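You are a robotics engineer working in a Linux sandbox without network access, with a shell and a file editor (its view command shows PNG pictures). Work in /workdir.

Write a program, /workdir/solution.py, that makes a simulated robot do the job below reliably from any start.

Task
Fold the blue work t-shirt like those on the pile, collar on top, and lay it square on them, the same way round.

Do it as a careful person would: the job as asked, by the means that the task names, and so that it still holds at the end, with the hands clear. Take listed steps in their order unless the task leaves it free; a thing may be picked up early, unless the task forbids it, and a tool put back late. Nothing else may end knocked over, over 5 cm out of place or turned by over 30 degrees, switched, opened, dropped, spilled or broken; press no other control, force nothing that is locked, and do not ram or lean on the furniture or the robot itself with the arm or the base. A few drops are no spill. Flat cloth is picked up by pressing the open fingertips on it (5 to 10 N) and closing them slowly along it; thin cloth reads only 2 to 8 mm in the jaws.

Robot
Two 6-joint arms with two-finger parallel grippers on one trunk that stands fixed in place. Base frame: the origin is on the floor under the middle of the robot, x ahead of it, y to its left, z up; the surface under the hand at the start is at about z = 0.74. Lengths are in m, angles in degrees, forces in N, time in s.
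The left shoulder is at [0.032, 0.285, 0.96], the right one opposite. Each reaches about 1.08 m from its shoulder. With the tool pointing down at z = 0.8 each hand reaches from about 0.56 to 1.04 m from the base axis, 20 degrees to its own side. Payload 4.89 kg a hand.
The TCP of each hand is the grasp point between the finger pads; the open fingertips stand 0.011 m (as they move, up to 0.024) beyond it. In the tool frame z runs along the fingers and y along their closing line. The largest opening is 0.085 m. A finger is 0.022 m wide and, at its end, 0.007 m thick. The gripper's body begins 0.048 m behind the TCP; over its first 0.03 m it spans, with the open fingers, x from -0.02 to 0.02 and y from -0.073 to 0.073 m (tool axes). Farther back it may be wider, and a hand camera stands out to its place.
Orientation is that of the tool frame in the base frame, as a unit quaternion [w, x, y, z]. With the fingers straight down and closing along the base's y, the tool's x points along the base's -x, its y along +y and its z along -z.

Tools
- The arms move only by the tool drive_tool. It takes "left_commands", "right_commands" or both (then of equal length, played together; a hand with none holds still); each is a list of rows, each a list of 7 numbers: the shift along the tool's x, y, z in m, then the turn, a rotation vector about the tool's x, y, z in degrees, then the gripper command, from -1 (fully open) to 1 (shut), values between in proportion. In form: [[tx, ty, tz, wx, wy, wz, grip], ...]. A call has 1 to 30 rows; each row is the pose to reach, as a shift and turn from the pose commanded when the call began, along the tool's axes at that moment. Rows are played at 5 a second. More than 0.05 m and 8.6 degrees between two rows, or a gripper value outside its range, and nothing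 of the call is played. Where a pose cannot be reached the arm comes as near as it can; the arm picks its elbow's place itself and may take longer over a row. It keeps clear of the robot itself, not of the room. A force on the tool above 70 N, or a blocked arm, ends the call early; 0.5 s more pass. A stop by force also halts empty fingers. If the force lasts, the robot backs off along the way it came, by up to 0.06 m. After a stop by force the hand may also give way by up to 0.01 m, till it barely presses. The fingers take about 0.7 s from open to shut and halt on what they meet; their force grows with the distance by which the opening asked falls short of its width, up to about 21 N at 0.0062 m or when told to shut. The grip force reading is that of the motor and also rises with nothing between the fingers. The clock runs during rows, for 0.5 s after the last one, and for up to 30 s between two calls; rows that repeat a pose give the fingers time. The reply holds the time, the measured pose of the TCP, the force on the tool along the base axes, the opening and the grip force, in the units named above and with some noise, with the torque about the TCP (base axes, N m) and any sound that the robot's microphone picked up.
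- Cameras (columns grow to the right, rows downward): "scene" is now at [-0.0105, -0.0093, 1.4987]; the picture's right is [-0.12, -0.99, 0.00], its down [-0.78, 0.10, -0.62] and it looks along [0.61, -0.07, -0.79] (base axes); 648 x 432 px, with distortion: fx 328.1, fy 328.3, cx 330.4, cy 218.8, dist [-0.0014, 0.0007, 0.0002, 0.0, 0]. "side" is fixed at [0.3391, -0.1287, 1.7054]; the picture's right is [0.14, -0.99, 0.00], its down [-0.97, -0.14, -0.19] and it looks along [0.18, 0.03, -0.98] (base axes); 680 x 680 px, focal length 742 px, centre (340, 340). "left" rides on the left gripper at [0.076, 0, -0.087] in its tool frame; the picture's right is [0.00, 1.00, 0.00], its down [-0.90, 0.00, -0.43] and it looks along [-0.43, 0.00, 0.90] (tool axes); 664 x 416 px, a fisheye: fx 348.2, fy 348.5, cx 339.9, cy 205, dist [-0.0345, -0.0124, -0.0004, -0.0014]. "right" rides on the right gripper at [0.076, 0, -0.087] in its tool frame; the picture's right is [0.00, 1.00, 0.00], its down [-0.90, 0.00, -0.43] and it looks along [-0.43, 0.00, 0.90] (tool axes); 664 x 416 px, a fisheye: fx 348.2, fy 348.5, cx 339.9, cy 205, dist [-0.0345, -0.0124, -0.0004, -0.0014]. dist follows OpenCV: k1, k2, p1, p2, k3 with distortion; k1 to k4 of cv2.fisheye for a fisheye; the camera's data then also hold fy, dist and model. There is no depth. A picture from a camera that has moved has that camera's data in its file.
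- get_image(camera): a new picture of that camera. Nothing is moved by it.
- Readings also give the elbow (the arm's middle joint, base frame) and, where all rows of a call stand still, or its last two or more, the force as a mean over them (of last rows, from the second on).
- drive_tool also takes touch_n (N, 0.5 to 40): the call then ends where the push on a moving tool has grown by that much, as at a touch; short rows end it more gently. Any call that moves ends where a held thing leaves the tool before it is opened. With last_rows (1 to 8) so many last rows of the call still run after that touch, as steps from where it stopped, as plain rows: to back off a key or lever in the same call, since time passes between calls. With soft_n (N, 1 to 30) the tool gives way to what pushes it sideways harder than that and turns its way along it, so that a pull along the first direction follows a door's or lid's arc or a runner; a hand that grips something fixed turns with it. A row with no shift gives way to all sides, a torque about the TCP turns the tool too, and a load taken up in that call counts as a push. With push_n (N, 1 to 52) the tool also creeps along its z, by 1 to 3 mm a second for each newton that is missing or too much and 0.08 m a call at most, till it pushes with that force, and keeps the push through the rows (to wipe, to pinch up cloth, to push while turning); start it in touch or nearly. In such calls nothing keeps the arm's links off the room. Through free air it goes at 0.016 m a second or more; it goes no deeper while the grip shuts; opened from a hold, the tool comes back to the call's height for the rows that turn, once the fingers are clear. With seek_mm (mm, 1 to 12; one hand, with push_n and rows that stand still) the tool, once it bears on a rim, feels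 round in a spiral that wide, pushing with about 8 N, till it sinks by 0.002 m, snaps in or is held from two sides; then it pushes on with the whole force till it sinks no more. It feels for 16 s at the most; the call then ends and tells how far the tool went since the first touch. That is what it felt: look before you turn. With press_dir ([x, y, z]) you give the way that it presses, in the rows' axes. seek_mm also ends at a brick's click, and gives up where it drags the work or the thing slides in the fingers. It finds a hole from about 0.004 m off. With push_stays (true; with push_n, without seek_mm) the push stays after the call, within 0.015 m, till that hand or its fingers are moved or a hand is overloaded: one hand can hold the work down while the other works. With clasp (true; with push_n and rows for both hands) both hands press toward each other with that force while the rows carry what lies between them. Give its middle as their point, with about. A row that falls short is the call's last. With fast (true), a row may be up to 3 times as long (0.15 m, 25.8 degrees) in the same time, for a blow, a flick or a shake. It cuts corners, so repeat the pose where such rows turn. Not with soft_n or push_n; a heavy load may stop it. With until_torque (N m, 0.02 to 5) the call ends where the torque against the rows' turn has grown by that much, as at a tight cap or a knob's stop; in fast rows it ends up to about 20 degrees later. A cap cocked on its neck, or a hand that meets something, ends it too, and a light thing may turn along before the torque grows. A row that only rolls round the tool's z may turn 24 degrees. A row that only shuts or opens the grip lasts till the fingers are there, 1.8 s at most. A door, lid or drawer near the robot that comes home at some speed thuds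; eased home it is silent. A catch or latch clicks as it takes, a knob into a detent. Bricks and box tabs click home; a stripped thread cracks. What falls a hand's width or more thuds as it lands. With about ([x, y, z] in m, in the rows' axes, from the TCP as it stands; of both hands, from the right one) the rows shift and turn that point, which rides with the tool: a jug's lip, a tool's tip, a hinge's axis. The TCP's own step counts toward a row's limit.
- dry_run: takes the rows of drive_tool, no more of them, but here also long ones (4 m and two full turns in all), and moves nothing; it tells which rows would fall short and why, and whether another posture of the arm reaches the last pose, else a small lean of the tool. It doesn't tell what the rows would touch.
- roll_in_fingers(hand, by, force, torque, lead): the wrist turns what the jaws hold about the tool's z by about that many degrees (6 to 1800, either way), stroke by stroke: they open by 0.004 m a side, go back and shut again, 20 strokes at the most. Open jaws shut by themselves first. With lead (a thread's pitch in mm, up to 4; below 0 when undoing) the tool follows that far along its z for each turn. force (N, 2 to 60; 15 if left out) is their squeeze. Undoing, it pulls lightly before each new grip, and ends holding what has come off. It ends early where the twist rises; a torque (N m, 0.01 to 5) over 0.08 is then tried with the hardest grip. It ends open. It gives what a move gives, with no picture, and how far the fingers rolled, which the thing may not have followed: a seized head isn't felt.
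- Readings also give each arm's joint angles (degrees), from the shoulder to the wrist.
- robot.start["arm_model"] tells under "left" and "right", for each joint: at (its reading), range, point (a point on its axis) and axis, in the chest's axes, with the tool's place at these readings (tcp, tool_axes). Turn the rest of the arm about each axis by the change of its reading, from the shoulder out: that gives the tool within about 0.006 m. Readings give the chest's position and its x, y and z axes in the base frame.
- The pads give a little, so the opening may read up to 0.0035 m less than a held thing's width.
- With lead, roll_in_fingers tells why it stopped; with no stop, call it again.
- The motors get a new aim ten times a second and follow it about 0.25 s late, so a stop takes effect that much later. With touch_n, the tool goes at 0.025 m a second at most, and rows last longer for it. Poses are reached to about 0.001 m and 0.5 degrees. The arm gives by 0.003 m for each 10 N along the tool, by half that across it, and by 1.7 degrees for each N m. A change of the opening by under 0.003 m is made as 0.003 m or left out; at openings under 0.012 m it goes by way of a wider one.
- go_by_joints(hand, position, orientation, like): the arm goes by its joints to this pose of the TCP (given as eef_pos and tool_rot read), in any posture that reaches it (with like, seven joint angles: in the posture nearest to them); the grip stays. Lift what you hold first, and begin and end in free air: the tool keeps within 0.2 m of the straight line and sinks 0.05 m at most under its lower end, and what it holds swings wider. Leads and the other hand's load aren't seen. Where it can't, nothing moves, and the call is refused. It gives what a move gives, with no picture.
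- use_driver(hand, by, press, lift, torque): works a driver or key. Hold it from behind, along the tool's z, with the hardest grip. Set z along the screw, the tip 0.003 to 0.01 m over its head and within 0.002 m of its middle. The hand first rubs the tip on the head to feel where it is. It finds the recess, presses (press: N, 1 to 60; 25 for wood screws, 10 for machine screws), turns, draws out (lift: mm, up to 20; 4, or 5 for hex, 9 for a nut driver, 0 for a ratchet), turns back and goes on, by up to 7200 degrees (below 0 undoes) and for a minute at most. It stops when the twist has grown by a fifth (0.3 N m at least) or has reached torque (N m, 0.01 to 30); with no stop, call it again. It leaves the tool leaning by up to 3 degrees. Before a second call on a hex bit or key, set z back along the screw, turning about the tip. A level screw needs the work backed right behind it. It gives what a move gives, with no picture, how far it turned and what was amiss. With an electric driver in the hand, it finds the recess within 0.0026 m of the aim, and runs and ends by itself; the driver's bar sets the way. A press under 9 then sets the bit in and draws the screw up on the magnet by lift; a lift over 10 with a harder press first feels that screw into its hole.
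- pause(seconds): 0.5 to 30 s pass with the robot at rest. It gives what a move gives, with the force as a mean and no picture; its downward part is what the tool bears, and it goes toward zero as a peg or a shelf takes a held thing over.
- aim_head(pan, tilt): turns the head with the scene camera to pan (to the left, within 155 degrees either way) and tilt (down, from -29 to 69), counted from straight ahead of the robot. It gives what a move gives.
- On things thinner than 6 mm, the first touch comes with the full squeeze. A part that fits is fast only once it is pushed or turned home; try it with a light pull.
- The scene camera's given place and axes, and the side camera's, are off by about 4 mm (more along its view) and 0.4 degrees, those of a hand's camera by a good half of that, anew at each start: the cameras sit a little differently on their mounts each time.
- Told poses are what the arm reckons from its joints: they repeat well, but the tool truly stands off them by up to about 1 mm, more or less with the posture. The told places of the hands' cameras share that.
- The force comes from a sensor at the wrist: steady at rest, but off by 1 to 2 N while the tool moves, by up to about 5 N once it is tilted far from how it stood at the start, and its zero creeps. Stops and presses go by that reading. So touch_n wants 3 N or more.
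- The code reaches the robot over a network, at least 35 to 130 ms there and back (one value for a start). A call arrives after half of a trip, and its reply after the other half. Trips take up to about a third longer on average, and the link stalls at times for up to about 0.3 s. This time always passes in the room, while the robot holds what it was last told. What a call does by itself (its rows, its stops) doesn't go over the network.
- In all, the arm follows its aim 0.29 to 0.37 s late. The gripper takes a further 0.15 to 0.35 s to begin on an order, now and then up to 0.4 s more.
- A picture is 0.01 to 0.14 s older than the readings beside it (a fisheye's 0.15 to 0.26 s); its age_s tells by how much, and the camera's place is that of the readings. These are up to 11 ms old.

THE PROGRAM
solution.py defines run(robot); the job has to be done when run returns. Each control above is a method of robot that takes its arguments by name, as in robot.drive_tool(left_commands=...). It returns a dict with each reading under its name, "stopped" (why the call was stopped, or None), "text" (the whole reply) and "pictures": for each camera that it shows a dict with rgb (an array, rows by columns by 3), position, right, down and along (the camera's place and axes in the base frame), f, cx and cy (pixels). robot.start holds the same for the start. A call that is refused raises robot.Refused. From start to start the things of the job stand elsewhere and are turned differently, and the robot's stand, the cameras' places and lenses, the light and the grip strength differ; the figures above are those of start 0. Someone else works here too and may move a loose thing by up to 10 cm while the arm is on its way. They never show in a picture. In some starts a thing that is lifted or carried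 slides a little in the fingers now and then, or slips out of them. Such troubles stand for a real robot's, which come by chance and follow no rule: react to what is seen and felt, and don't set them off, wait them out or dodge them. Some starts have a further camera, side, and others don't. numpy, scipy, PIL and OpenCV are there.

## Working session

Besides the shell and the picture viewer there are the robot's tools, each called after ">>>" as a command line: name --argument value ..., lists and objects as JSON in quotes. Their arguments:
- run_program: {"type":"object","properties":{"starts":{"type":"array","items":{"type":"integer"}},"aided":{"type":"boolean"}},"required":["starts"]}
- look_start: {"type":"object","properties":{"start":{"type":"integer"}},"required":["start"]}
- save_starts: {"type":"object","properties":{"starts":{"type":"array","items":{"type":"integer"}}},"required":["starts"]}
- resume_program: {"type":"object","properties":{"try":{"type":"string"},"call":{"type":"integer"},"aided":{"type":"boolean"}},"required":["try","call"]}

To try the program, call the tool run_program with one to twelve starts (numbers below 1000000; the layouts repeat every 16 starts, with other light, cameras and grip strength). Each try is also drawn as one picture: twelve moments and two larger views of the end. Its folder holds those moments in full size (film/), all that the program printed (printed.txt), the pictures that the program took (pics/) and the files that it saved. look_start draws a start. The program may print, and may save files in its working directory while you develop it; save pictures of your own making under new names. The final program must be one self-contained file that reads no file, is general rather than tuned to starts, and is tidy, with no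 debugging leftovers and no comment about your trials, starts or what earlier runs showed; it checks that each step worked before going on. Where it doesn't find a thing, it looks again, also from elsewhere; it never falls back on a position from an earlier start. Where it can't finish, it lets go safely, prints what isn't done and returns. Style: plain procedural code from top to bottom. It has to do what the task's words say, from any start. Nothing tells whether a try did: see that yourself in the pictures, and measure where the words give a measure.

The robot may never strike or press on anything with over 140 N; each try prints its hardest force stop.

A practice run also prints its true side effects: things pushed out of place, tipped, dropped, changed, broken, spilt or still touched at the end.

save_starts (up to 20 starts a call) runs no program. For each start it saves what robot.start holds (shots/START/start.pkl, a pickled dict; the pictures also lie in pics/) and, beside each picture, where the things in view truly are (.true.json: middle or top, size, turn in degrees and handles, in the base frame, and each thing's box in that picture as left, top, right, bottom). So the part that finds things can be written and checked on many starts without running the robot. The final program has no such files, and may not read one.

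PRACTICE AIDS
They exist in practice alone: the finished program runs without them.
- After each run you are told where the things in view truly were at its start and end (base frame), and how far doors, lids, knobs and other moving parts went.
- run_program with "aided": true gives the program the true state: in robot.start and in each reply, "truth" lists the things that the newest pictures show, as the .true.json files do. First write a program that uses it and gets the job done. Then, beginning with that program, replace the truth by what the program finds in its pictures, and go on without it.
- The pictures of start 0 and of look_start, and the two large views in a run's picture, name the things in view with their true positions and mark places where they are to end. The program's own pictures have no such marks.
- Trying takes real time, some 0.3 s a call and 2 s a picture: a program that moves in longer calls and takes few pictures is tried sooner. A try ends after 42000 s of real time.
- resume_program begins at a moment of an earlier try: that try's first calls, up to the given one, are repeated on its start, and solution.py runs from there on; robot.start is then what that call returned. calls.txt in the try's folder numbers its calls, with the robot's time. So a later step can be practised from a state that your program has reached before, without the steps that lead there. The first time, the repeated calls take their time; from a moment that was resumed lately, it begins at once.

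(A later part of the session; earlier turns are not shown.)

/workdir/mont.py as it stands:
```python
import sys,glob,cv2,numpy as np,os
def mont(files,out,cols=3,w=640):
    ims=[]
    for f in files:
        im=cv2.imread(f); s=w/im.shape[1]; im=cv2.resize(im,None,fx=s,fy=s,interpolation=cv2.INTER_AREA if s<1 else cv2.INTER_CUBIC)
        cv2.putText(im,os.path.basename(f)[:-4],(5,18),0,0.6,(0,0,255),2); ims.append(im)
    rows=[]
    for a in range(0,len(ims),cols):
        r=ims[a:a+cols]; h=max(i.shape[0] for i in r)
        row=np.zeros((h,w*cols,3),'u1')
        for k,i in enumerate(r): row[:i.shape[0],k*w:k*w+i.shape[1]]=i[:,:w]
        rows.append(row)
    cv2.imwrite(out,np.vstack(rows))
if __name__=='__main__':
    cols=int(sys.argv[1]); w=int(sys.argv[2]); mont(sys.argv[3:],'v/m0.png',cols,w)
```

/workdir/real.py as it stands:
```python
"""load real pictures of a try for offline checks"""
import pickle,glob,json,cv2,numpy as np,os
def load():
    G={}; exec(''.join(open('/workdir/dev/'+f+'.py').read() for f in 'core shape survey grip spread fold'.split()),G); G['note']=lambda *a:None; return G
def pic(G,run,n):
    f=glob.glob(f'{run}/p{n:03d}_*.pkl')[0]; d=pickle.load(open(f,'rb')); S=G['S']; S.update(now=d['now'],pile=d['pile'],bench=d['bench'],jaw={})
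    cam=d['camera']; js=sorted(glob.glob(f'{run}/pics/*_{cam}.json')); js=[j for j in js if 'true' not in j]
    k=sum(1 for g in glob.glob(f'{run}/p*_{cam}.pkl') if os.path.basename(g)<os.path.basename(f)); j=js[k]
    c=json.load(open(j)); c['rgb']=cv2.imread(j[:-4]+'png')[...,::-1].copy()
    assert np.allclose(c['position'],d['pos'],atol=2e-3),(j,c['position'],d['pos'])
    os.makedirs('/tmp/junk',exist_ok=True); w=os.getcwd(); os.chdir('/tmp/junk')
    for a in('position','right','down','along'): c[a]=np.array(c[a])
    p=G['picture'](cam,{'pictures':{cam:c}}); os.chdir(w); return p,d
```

View /workdir/v/m1.png

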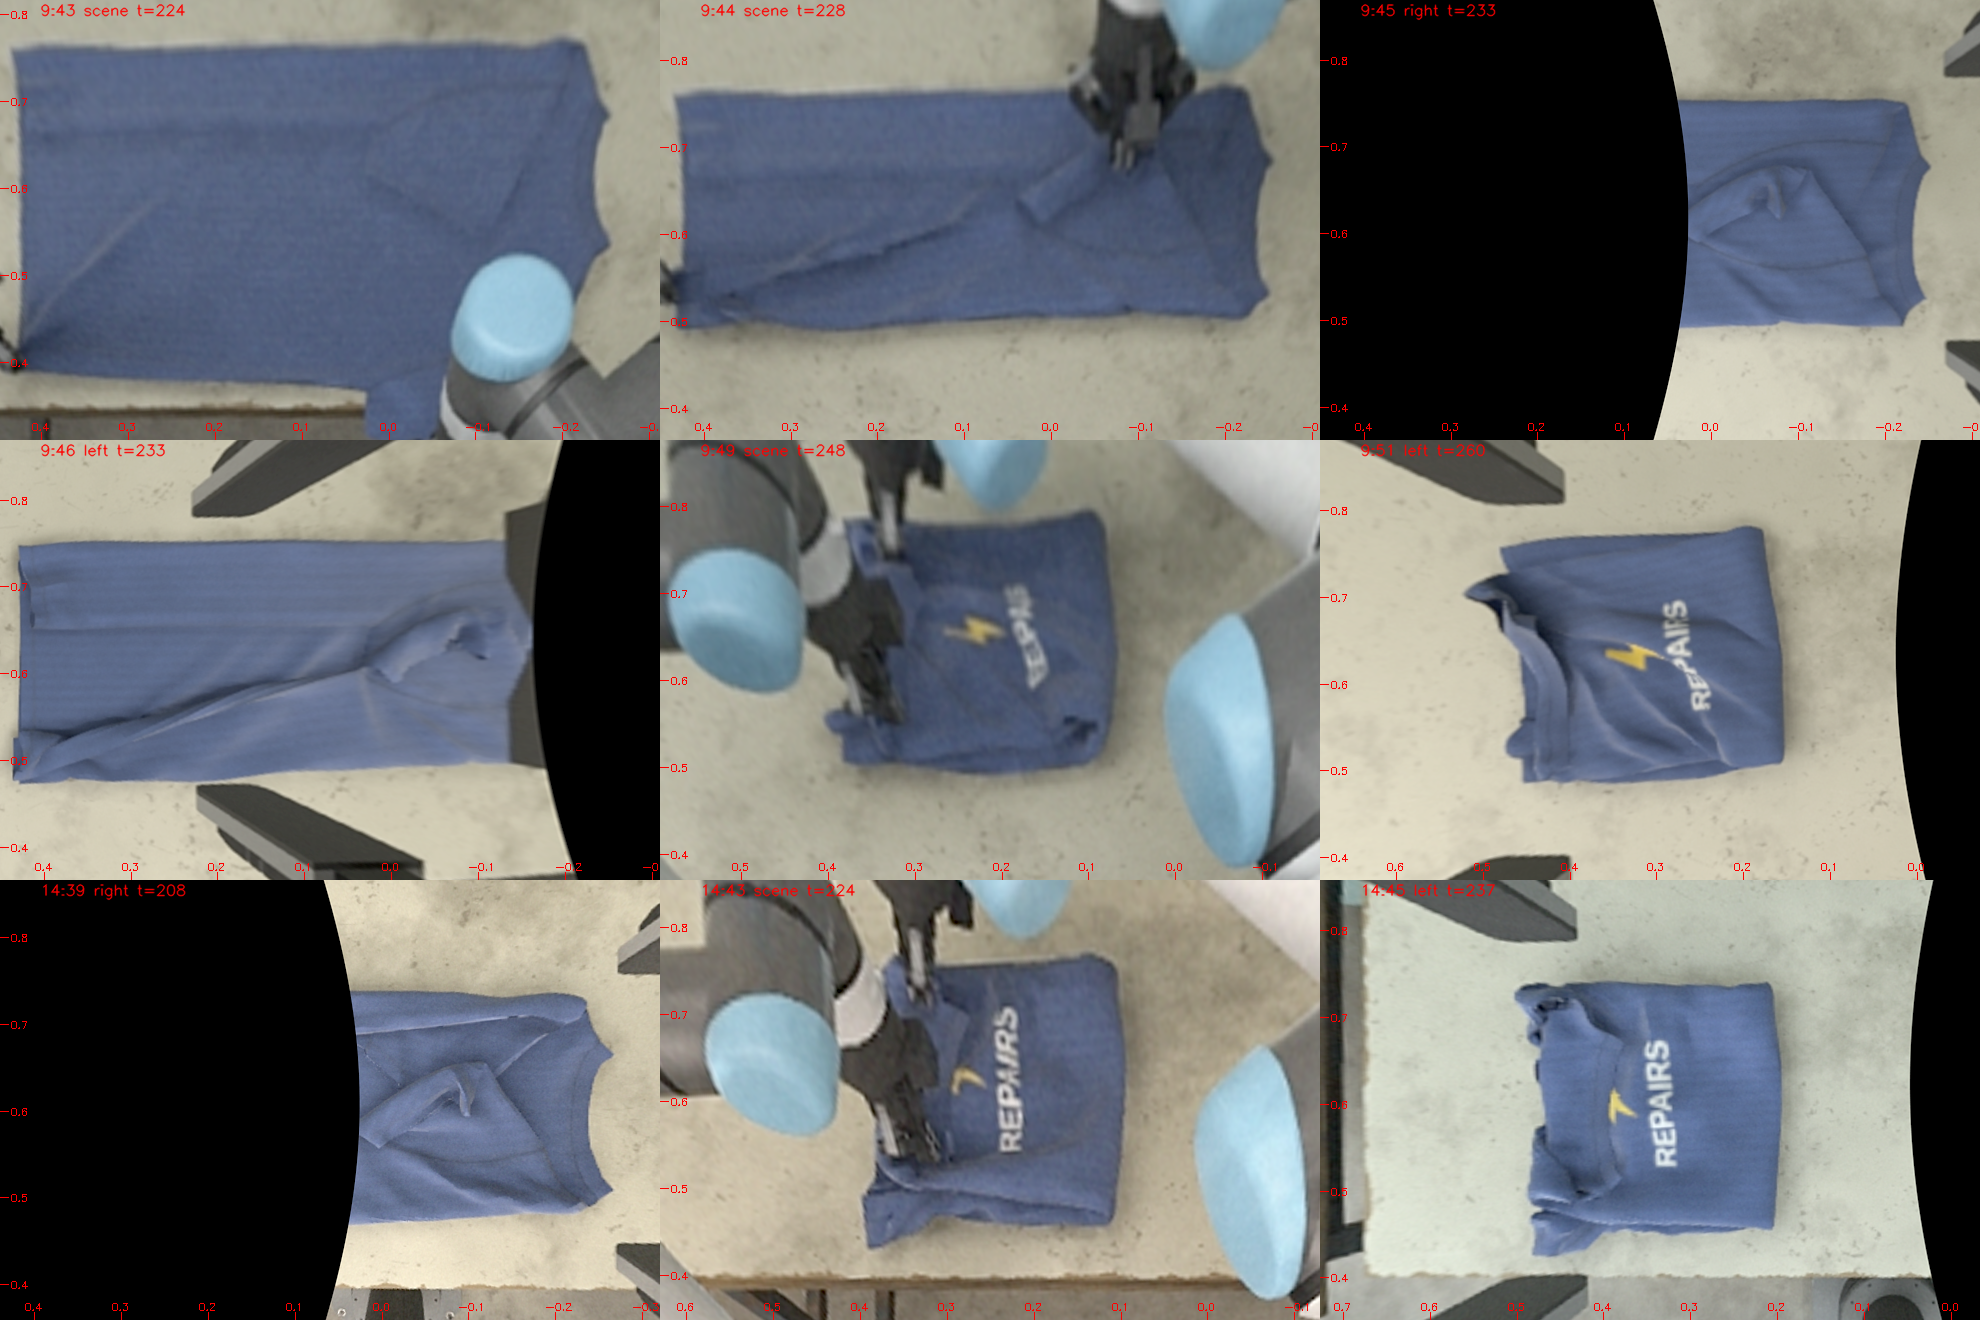

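View /workdir/v/m0.png

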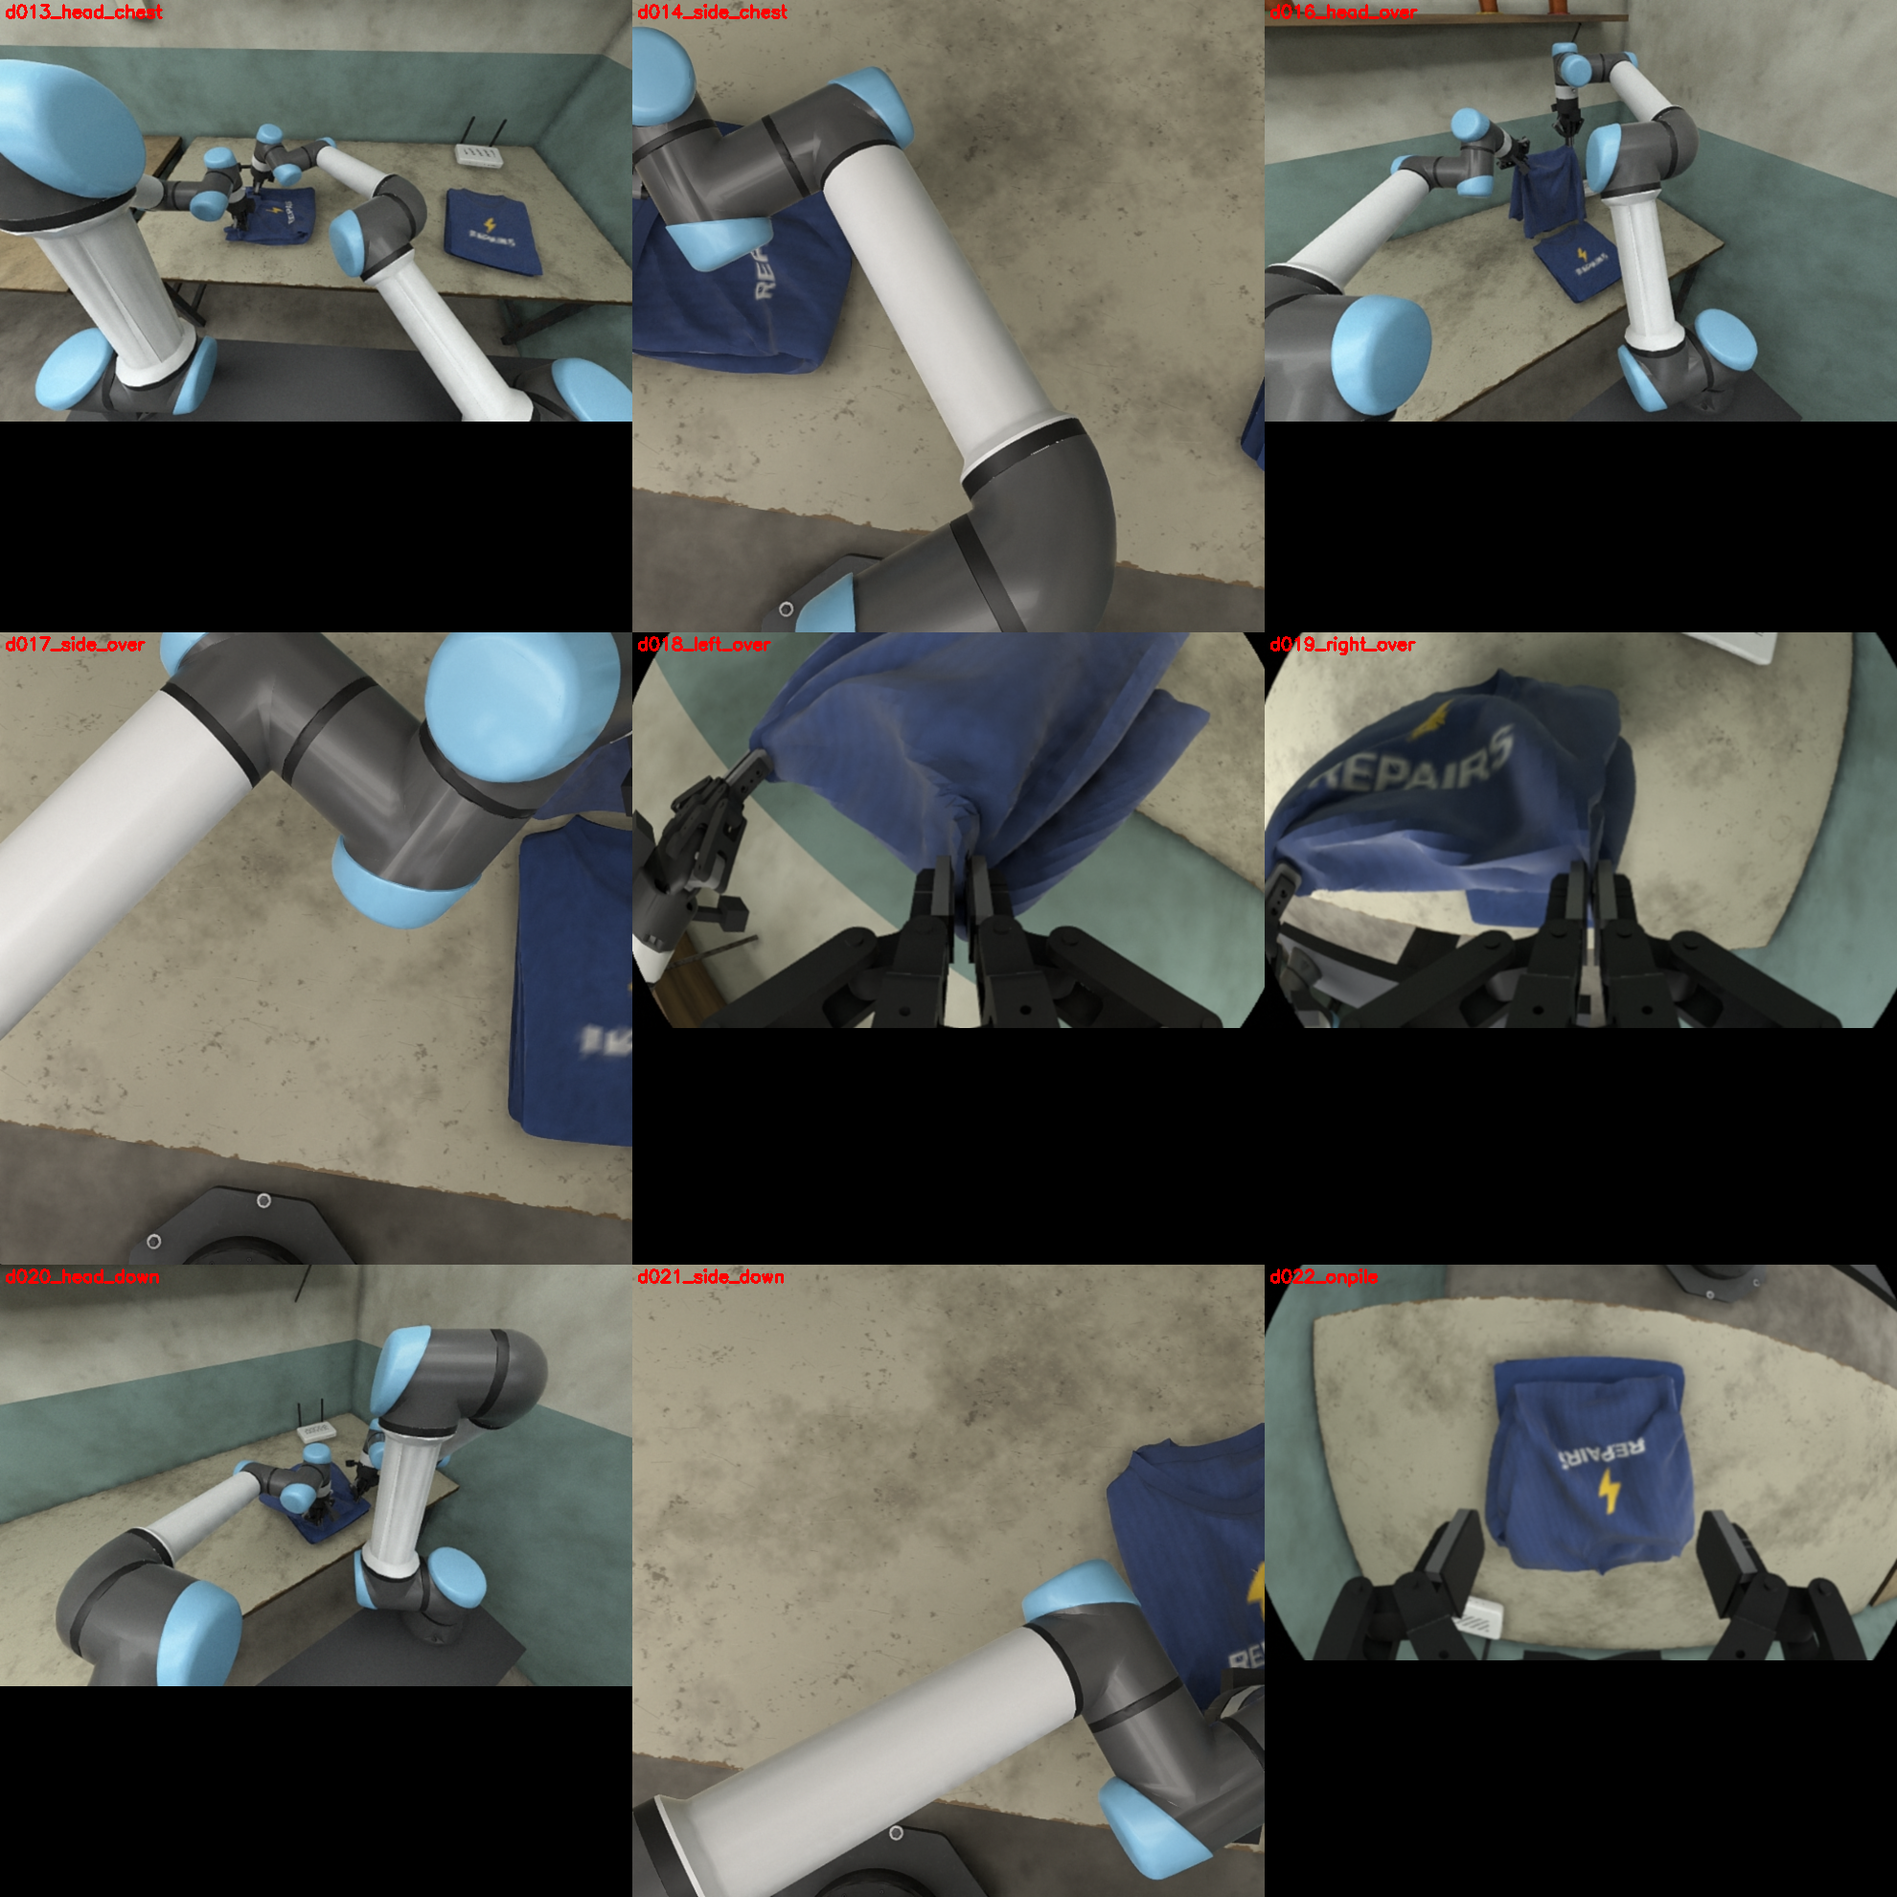

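```bash
cd /workdir && for k in 3 14; do echo == $k; grep -v "   pic" runs/017_start$k/log.txt | sed -n '/^side.*False/,$p' | grep -v "truth right" | cut -c1-200 | head -60; done
```

```text
== 3
side [0.912, -0.162, 83.982] guess [0.893, -0.175, 90.0] faults [0.463, -1.068, 0.3, -0.501] face False
t=199.6 n=9 real=3 | l [0.754 0.503 0.882] F[0.2, 0.4, 0.7] w=0.045 | r [0.571 0.013 0.88 ] F[0.6, -0.4, -0.4] w=0.0453
   truth left [[0.75, 0.497, 0.742], [0.942, 0.491, 0.745], [0.913, 0.009, 0.748], [0.57, -0.009, 0.741]] [0.921, -0.15, 0.742] 0.7 0.773
target right [0.555, 0.014] [0.994, -0.105] 0.04 -> [0.572, 0.009] [1.0, 0.029]
target left [0.754, 0.503] [0.629, -0.777] 0.04 -> [0.764, 0.487] [0.516, -0.856]
t=201.7 n=5 real=25 | l [0.766 0.487 0.765] F[-1.3, 0.6, 9.2] w=0.0403 | r [0.573 0.01  0.764] F[1.5, -0.3, 5.3] w=0.0403
t=203.8 n=2 real=67 | l [0.764 0.486 0.767] F[-1.3, -0.6, 12.5] w=0.004 | r [0.572 0.009 0.766] F[1.0, 1.5, 8.2] w=0.004
t=206.2 n=8 real=60 | l [0.542 0.517 0.774] F[0.6, -0.6, 0.5] w=0.004 | r [0.349 0.026 0.776] F[1.3, 0.2, 0.0] w=0.004
   truth scene [[0.536, 0.526, 0.75], [0.732, 0.51, 0.745], [0.685, 0.037, 0.749], [0.346, 0.025, 0.751]] [0.687, -0.123, 0.742] 0.69 0.771
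far fold [0.853, 0.186] 88.746 fit [0.691, -0.139, 83.982] whole 0.071 0.437
t=211.6 n=16 real=71 | l [0.554 0.515 0.792] F[-0.1, -0.5, 0.2] w=0.004 | r [0.726 0.019 0.798] F[0.0, 0.4, 0.0] w=0.004
   truth scene [[0.547, 0.525, 0.768], [0.701, 0.509, 0.745], [0.685, 0.037, 0.745], [0.723, 0.017, 0.772]] [0.687, -0.123, 0.742] 0.48 0.788
near fold [0.578, 0.208] 92.758 more 0.03 -0.01
t=213.0 n=2 real=21 | l [0.584 0.515 0.779] F[-0.2, -0.2, 0.6] w=0.004 | r [0.717 0.018 0.782] F[0.4, -0.2, 0.3] w=0.004
t=215.3 n=5 real=30 | l [0.584 0.515 0.818] F[0.0, -0.2, -0.2] w=0.0301 | r [0.716 0.018 0.822] F[0.3, -0.8, -0.7] w=0.0301
t=217.9 n=9 real=5 | l [0.72  0.511 1.01 ] F[-0.3, 0.2, -0.3] w=0.0853 | r [0.709 0.022 1.01 ] F[0.2, -0.7, -0.6] w=0.0853
   truth left [[0.578, 0.523, 0.742], [0.701, 0.509, 0.745], [0.684, 0.037, 0.745], [0.715, 0.013, 0.763]] [0.687, -0.123, 0.742] 0.48 0.777
strip side 1 [(0.07, 0.14), (0.12, 0.136), (0.16, 0.132), (0.21, 0.137), (0.25, 0.14), (0.3, 0.143), (0.54, 0.152), (0.58, 0.164), (0.62, 0.169)]
strip side -1 [(0.07, -0.124), (0.12, -0.126), (0.16, -0.127), (0.21, -0.129), (0.25, -0.13), (0.49, -0.112), (0.53, -0.107), (0.57, -0.1), (0.6, -0.094)]
strip [0.712, -0.152, 92.154] length 0.666 width 0.26
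t=221.8 n=11 real=2 | l [ 0.599 -0.136  0.883] F[0.2, 0.6, -0.1] w=0.0453 | r [ 0.815 -0.138  0.884] F[-0.1, 0.3, 0.7] w=0.0453
   truth left [[0.578, 0.523, 0.742], [0.701, 0.509, 0.745], [0.684, 0.037, 0.745], [0.715, 0.013, 0.763]] [0.687, -0.123, 0.742] 0.48 0.777
target left [0.598, -0.139] [-0.038, 0.999] 0 -> [0.596, -0.088] [-0.038, 0.999]
target right [0.815, -0.131] [-0.038, 0.999] 0 -> [0.811, -0.079] [-0.038, 0.999]
t=224.1 n=6 real=11 | l [ 0.597 -0.084  0.768] F[-1.1, 0.9, 8.6] w=0.0369 | r [ 0.811 -0.086  0.768] F[-2.1, -0.1, 8.6] w=0.0363
t=226.7 n=5 real=37 | l [ 0.614 -0.084  0.769] F[-0.7, 0.6, 16.1] w=0.0053 | r [ 0.795 -0.088  0.769] F[2.8, -0.1, 12.0] w=0.004
chest [0.704, -0.084] 0.181 pull 0.22 [np.float64(0.22), np.float64(0.24), np.float64(0.26), np.float64(0.28), np.float64(0.30000000000000004), np.float64(0.32), np.float64(0.34), np.float64(0.3600000
t=234.1 n=25 real=118 | l [0.596 0.239 0.797] F[0.4, -0.6, 0.4] w=0.0043 | r [0.782 0.238 0.795] F[-0.6, -0.4, 0.8] w=0.004
   truth scene [[0.558, 0.335, 0.746], [0.721, 0.325, 0.745], [0.67, 0.21, 0.752], [0.706, 0.164, 0.745]] [0.672, 0.205, 0.769] 0.24 0.8
waist fold 0.089 [0.132, 0.132, 0.128, 0.128, 0.128, 0.128, 0.125, 0.125, 0.125, 0.125, 0.126, 0.126, 0.126, 0.126, 0.126, 0.126, 0.128, 0.129, 0.129, 0.129, 0.129, 0.132, 0.132, 0.132, 0.135, 0.135, 
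   truth scene [[0.558, 0.335, 0.746], [0.721, 0.325, 0.745], [0.67, 0.21, 0.752], [0.706, 0.164, 0.745]] [0.672, 0.205, 0.769] 0.24 0.8
t=237.8 n=6 real=40 | l [0.598 0.337 0.776] F[0.6, -4.1, 12.9] w=0.0043 | r [0.767 0.332 0.776] F[-0.4, -5.2, 19.4] w=0.0037
t=241.1 n=5 real=52 | l [0.58  0.338 0.811] F[-0.1, 0.1, 0.1] w=0.0353 | r [0.786 0.335 0.802] F[0.0, 0.6, 0.1] w=0.0357
t=244.6 n=13 real=34 | l [0.58  0.338 0.81 ] F[-0.1, -0.3, 0.0] w=0.0353 | r [ 0.421 -0.4    1.05 ] F[0.3, -0.3, -0.4] w=0.045
t=248.6 n=16 real=9 | l [0.694 0.139 1.121] F[-0.1, 0.3, 0.0] w=0.0853 | r [ 0.421 -0.4    1.05 ] F[0.6, -0.2, -0.4] w=0.045
   truth left [[0.553, 0.424, 0.742], [0.726, 0.422, 0.744], [0.667, 0.304, 0.755], [0.707, 0.258, 0.745]] [0.677, 0.303, 0.771] 0.24 0.808
packet [0.696, 0.277, 89.977] [0.693, 0.228, 92.154] length 0.285 width 0.285
t=250.6 n=5 real=1 | l [0.695 0.14  1.121] F[0.0, -0.1, 0.0] w=0.0853 | r [ 0.602 -0.379  1.141] F[0.4, -0.4, -0.5] w=0.0849
pile seen [0.775, -0.388, -2.003] 0.268 [([0.772, -0.385, 0.769], -2.0), ([0.789, -0.384, 0.749], -5.0)]
t=253.6 n=10 real=2 | l [0.694 0.139 1.121] F[0.1, 0.1, 0.1] w=0.0853 | r [ 0.767 -0.577  0.822] F[0.3, -1.0, 0.1] w=0.0809
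t=256.2 n=9 real=2 | l [0.694 0.139 1.121] F[-0.3, -0.1, 0.0] w=0.0853 | r [ 0.769 -0.502  0.758] F[0.1, -3.0, 0.9] w=0.0809
t=257.9 n=5 real=1 | l [0.695 0.139 1.121] F[0.0, 0.3, -0.3] w=0.0853 | r [ 0.768 -0.541  0.913] F[0.2, -0.5, -1.2] w=0.0809
t=260.4 n=9 real=1 | l [0.695 0.139 1.121] F[-0.2, -0.1, -0.1] w=0.0853 | r [ 0.604 -0.342  1.14 ] F[0.1, -1.1, -0.6] w=0.0853
pile seen [0.771, -0.352, -0.276] 0.264 [([0.769, -0.348, 0.769], -1.0), ([0.787, -0.351, 0.749], -3.0)]
no grasp {'left': (array([0.55293242, 0.47389835]), array([ 9.99999918e-01, -4.04508811e-04]), 0), 'right': (array([0.83893239, 0.47378266]), array([-9.99999918e-01,  4.04508811e-04]), 0)}
TROUBLE the shirt was not laid on the pile
   truth scene [[0.553, 0.424, 0.742], [0.726, 0.422, 0.744], [0.667, 0.304, 0.755], [0.707, 0.258, 0.745]] [0.677, 0.303, 0.771] 0.24 0.808
t=264.6 n=8 real=1 | l [0.418 0.619 1.053] F[0.1, -0.5, -0.1] w=0.0453 | r [ 0.42  -0.4    1.051] F[0.3, -0.7, -0.2] w=0.0453
== 14
side [0.854, -0.28, 86.367] guess [0.838, -0.28, 90.0] faults [0.597, -0.337, 0.072, -0.303] face False
t=188.7 n=9 real=2 | l [0.661 0.4   0.881] F[0.4, -0.1, 1.2] w=0.0451 | r [ 0.489 -0.104  0.882] F[0.0, -0.4, 0.1] w=0.0451
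   truth left [[0.657, 0.4, 0.742], [0.88, 0.363, 0.759], [0.867, -0.097, 0.753], [0.507, -0.127, 0.742]] [0.859, -0.263, 0.742] 0.72 0.772
target right [0.489, -0.104] [0.998, -0.063] 0.04 -> [0.512, -0.109] [1.0, 0.019]
target left [0.662, 0.399] [0.661, -0.75] 0.04 -> [0.672, 0.385] [0.657, -0.754]
t=190.7 n=5 real=23 | l [0.674 0.385 0.764] F[-1.3, -0.3, 7.1] w=0.0404 | r [ 0.513 -0.109  0.764] F[1.2, -0.5, 6.8] w=0.0404
t=193.4 n=2 real=98 | l [0.673 0.385 0.766] F[0.2, 0.1, 12.1] w=0.0032 | r [ 0.512 -0.108  0.766] F[1.1, 0.7, 8.2] w=0.0032
t=196.1 n=10 real=126 | l [0.41  0.407 0.777] F[1.3, -0.9, 0.5] w=0.0032 | r [ 0.248 -0.097  0.776] F[1.4, 0.4, -0.9] w=0.0032
   truth scene [[0.396, 0.421, 0.77], [0.622, 0.377, 0.76], [0.604, -0.074, 0.753], [0.242, -0.098, 0.751]] [0.593, -0.239, 0.742] 0.71 0.772
far fold [0.749, 0.067] 90.073 fit [0.592, -0.263, 86.367] whole 0.111 0.437
t=201.5 n=16 real=141 | l [0.463 0.408 0.792] F[0.5, -0.6, 0.4] w=0.0032 | r [ 0.626 -0.097  0.801] F[-0.7, 0.9, -0.3] w=0.0032
   truth scene [[0.449, 0.422, 0.785], [0.623, 0.377, 0.76], [0.607, -0.073, 0.748], [0.619, -0.098, 0.776]] [0.593, -0.24, 0.742] 0.49 0.794
near fold [0.485, 0.08] 92.253 more -0.01 -0.01
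t=202.8 n=2 real=35 | l [0.452 0.408 0.779] F[0.8, -0.4, 1.2] w=0.0032 | r [ 0.616 -0.096  0.783] F[0.4, 0.5, 0.1] w=0.0032
t=205.7 n=5 real=64 | l [0.452 0.408 0.819] F[0.2, -0.2, 0.3] w=0.0304 | r [ 0.616 -0.096  0.822] F[-0.4, -0.1, -0.4] w=0.0304
t=208.2 n=9 real=3 | l [0.608 0.386 1.01 ] F[0.5, -0.1, 0.8] w=0.0852 | r [ 0.608 -0.103  1.01 ] F[0.2, -0.5, -0.3] w=0.0852
   truth left [[0.436, 0.416, 0.75], [0.623, 0.377, 0.76], [0.605, -0.071, 0.747], [0.614, -0.099, 0.764]] [0.593, -0.24, 0.742] 0.5 0.778
strip side 1 [(0.07, 0.127), (0.12, 0.128), (0.16, 0.133), (0.21, 0.136), (0.25, 0.137), (0.3, 0.14), (0.53, 0.142), (0.57, 0.144), (0.6, 0.155)]
strip side -1 [(0.07, -0.127), (0.12, -0.122), (0.16, -0.127), (0.21, -0.129), (0.25, -0.13), (0.5, -0.131), (0.54, -0.133), (0.58, -0.129), (0.62, -0.125)]
strip [0.61, -0.264, 91.125] length 0.666 width 0.27
t=213.0 n=11 real=3 | l [ 0.504 -0.237  0.884] F[0.3, -0.7, 1.0] w=0.0451 | r [ 0.713 -0.244  0.882] F[0.2, -0.3, -0.3] w=0.0451
   truth left [[0.436, 0.416, 0.75], [0.623, 0.377, 0.76], [0.605, -0.071, 0.747], [0.614, -0.099, 0.764]] [0.593, -0.24, 0.742] 0.5 0.778
target left [0.505, -0.248] [-0.02, 1.0] 0 -> [0.505, -0.217] [-0.02, 1.0]
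target right [0.713, -0.244] [-0.02, 1.0] 0 -> [0.713, -0.202] [-0.02, 1.0]
t=215.0 n=5 real=17 | l [ 0.505 -0.206  0.767] F[-1.3, -0.6, 4.6] w=0.036 | r [ 0.713 -0.201  0.766] F[-0.9, -0.7, 6.4] w=0.0364
t=216.7 n=5 real=38 | l [ 0.522 -0.204  0.768] F[-2.4, 0.8, 9.7] w=0.004 | r [ 0.697 -0.203  0.767] F[3.3, 0.1, 11.4] w=0.0065
chest [0.61, -0.21] 0.175 pull 0.04 [np.float64(0.04), np.float64(0.06), np.float64(0.08), np.float64(0.1), np.float64(0.12000000000000001), np.float64(0.13999999999999999), np.float64(0.16), np.float
t=223.7 n=24 real=143 | l [0.509 0.308 0.802] F[0.9, -0.5, 1.0] w=0.004 | r [0.687 0.312 0.796] F[0.4, -0.5, 0.9] w=0.006
   truth scene [[0.425, 0.393, 0.744], [0.616, 0.363, 0.756], [0.596, 0.272, 0.758], [0.626, 0.252, 0.752]] [0.579, 0.284, 0.778] 0.23 0.816
waist fold 0.272 [0.311, 0.311, 0.31, 0.309, 0.309, 0.308, 0.308, 0.305, 0.303, 0.306, 0.305, 0.305, 0.304, 0.304, 0.306, 0.306, 0.308, 0.308, 0.31, 0.31, 0.309, 0.312, 0.311, 0.313, 0.313, 0.315, 0.3
   truth scene [[0.425, 0.393, 0.744], [0.616, 0.363, 0.756], [0.596, 0.272, 0.758], [0.626, 0.252, 0.752]] [0.579, 0.284, 0.778] 0.23 0.816
t=226.7 n=6 real=59 | l [0.51  0.407 0.775] F[1.1, -3.9, 11.3] w=0.004 | r [0.675 0.405 0.773] F[1.2, -5.1, 14.9] w=0.0053
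t=229.9 n=5 real=49 | l [0.493 0.406 0.81 ] F[0.4, -0.5, 1.4] w=0.036 | r [0.693 0.408 0.802] F[1.9, -1.2, -0.7] w=0.0352
t=233.2 n=13 real=31 | l [0.493 0.406 0.81 ] F[0.5, 0.2, 1.2] w=0.036 | r [ 0.422 -0.401  1.048] F[0.0, 0.5, 0.1] w=0.0451
t=237.2 n=16 real=13 | l [0.6   0.194 1.119] F[0.1, 0.2, 1.5] w=0.0852 | r [ 0.422 -0.401  1.048] F[-0.3, -0.5, -0.2] w=0.0451
   truth left [[0.423, 0.487, 0.745], [0.621, 0.458, 0.761], [0.601, 0.37, 0.758], [0.629, 0.347, 0.752]] [0.589, 0.385, 0.766] 0.23 0.817
packet [0.595, 0.342, 90.035] [0.6, 0.285, 91.125] length 0.289 width 0.283
t=239.3 n=6 real=1 | l [0.6   0.194 1.119] F[0.4, 0.3, 1.5] w=0.0852 | r [ 0.566 -0.634  1.14 ] F[-0.8, -0.2, -0.7] w=0.0852
pile seen [0.735, -0.584, 16.227] 0.269 [([0.727, -0.581, 0.769], 17.0), ([0.739, -0.572, 0.749], 14.0)]
t=243.6 n=10 real=2 | l [0.601 0.194 1.12 ] F[0.6, -0.4, 0.7] w=0.0852 | r [ 0.788 -0.764  0.823] F[-0.3, -0.3, 0.5] w=0.08
t=247.1 n=14 real=4 | l [0.601 0.194 1.12 ] F[0.2, -0.5, 1.2] w=0.0852 | r [ 0.792 -0.537  0.759] F[-0.1, -1.7, -0.3] w=0.0804
t=248.8 n=5 real=1 | l [0.601 0.194 1.12 ] F[0.9, -0.1, 1.5] w=0.0852 | r [ 0.807 -0.573  0.913] F[0.0, 0.4, -1.1] w=0.08
t=251.3 n=9 real=1 | l [0.601 0.194 1.12 ] F[0.4, -0.1, 1.1] w=0.0852 | r [ 0.578 -0.456  1.14 ] F[-0.2, -0.2, 0.3] w=0.0852
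pile seen [0.711, -0.408, 29.118] 0.264 [([0.703, -0.404, 0.769], 30.0), ([0.712, -0.409, 0.749], 27.0)]
t=255.0 n=11 real=2 | l [0.486 0.205 0.884] F[-0.4, -0.8, 0.9] w=0.0451 | r [0.701 0.198 0.882] F[0.4, 0.1, 0.0] w=0.0451
   truth left [[0.423, 0.487, 0.745], [0.621, 0.458, 0.761], [0.601, 0.37, 0.758], [0.629, 0.347, 0.752]] [0.589, 0.385, 0.766] 0.23 0.817
target left [0.487, 0.197] [-0.001, 1.0] 0 -> [0.487, 0.218] [-0.001, 1.0]
target right [0.703, 0.197] [-0.001, 1.0] 0 -> [0.703, 0.225] [-0.001, 1.0]
t=257.0 n=5 real=13 | l [0.488 0.222 0.771] F[0.6, -0.1, 13.5] w=0.0408 | r [0.704 0.222 0.772] F[-0.5, -0.8, 10.8] w=0.0404
t=259.5 n=5 real=49 | l [0.508 0.222 0.772] F[-0.4, -0.2, 21.9] w=0.0036 | r [0.685 0.22  0.774] F[0.9, 0.3, 15.5] w=0.0065
waist grip [0.596, 0.301] 2.164 0.177 {'left': 87.76275618518798, 'right': 87.64549923487004} 0.265
t=266.7 n=30 real=87 | l [ 0.699 -0.087  1.1  ] F[-0.4, 0.0, 0.2] w=0.0036 | r [ 0.835 -0.212  1.102] F[0.3, 0.8, -0.8] w=0.0056
t=269.4 n=10 real=37 | l [ 0.79  -0.24   1.104] F[0.2, -0.2, -0.1] w=0.0032 | r [ 0.89  -0.412  1.11 ] F[-0.2, 0.2, -1.1] w=0.0056
   truth scene [[0.784, -0.208, 0.757], [0.872, -0.395, 0.783], [0.897, -0.354, 0.907], [0.873, -0.288, 0.863]] [0.873, -0.285, 0.798] 0.12 1.106
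   truth left [[0.784, -0.208, 0.757], [0.872, -0.396, 0.783], [0.896, -0.354, 0.907], [0.872, -0.288, 0.863]] [0.873, -0.285, 0.798] 0.12 1.106
t=275.7 n=18 real=61 | l [ 0.563 -0.383  0.815] F[1.9, 1.3, 4.1] w=0.0032 | r [ 0.651 -0.542  0.817] F[3.9, 1.2, 4.7] w=0.0056
   truth scene [[0.765, -0.209, 0.758], [0.858, -0.424, 0.795], [0.809, -0.402, 0.81], [0.821, -0.315, 0.784]] [0.869, -0.303, 0.752] 0.28 0.829
t=278.8 n=5 real=33 | l [ 0.553 -0.366  0.853] F[0.4, 0.2, 0.8] w=0.0404 | r [ 0.66  -0.561  0.855] F[-0.1, -0.7, -0.7] w=0.0404
t=283.1 n=14 real=8 | l [0.424 0.62  1.053] F[0.2, -0.5, 0.4] w=0.0451 | r [ 0.66  -0.56   0.855] F[-0.2, 0.3, -0.6] w=0.0404
t=285.6 n=6 real=1 | l [0.424 0.62  1.053] F[0.3, 0.3, 1.2] w=0.0451 | r [ 0.562 -0.49   1.14 ] F[-0.2, -0.3, -0.7] w=0.0852
```

```bash
cd /workdir && ls runs/017_start14/ | grep "^d" | tail -10;  SZ=0.38 python3 crop.py 017 3:35 3:36 3:37 3:38 3:40 3:45 14:36 14:38 14:40 && cp v/m0.png v/m1.png; python3 mont.py 3 660 runs/017_start14/d01[5789]* runs/017_start14/d021* runs/017_start3/pics/*right.png 2>/dev/null >/dev/null; python3 mont.py 3 660 runs/017_start14/d01[5789]* runs/017_start14/d021* runs/017_start3/d015*
```

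```text
d014_packet.png
d015_head_over.png
d016_side_over.png
d017_left_over.png
d018_right_over.png
d019_head_down.png
d020_side_down.png
d021_onpile.png
d022_head_end.png
d023_side_end.png
```

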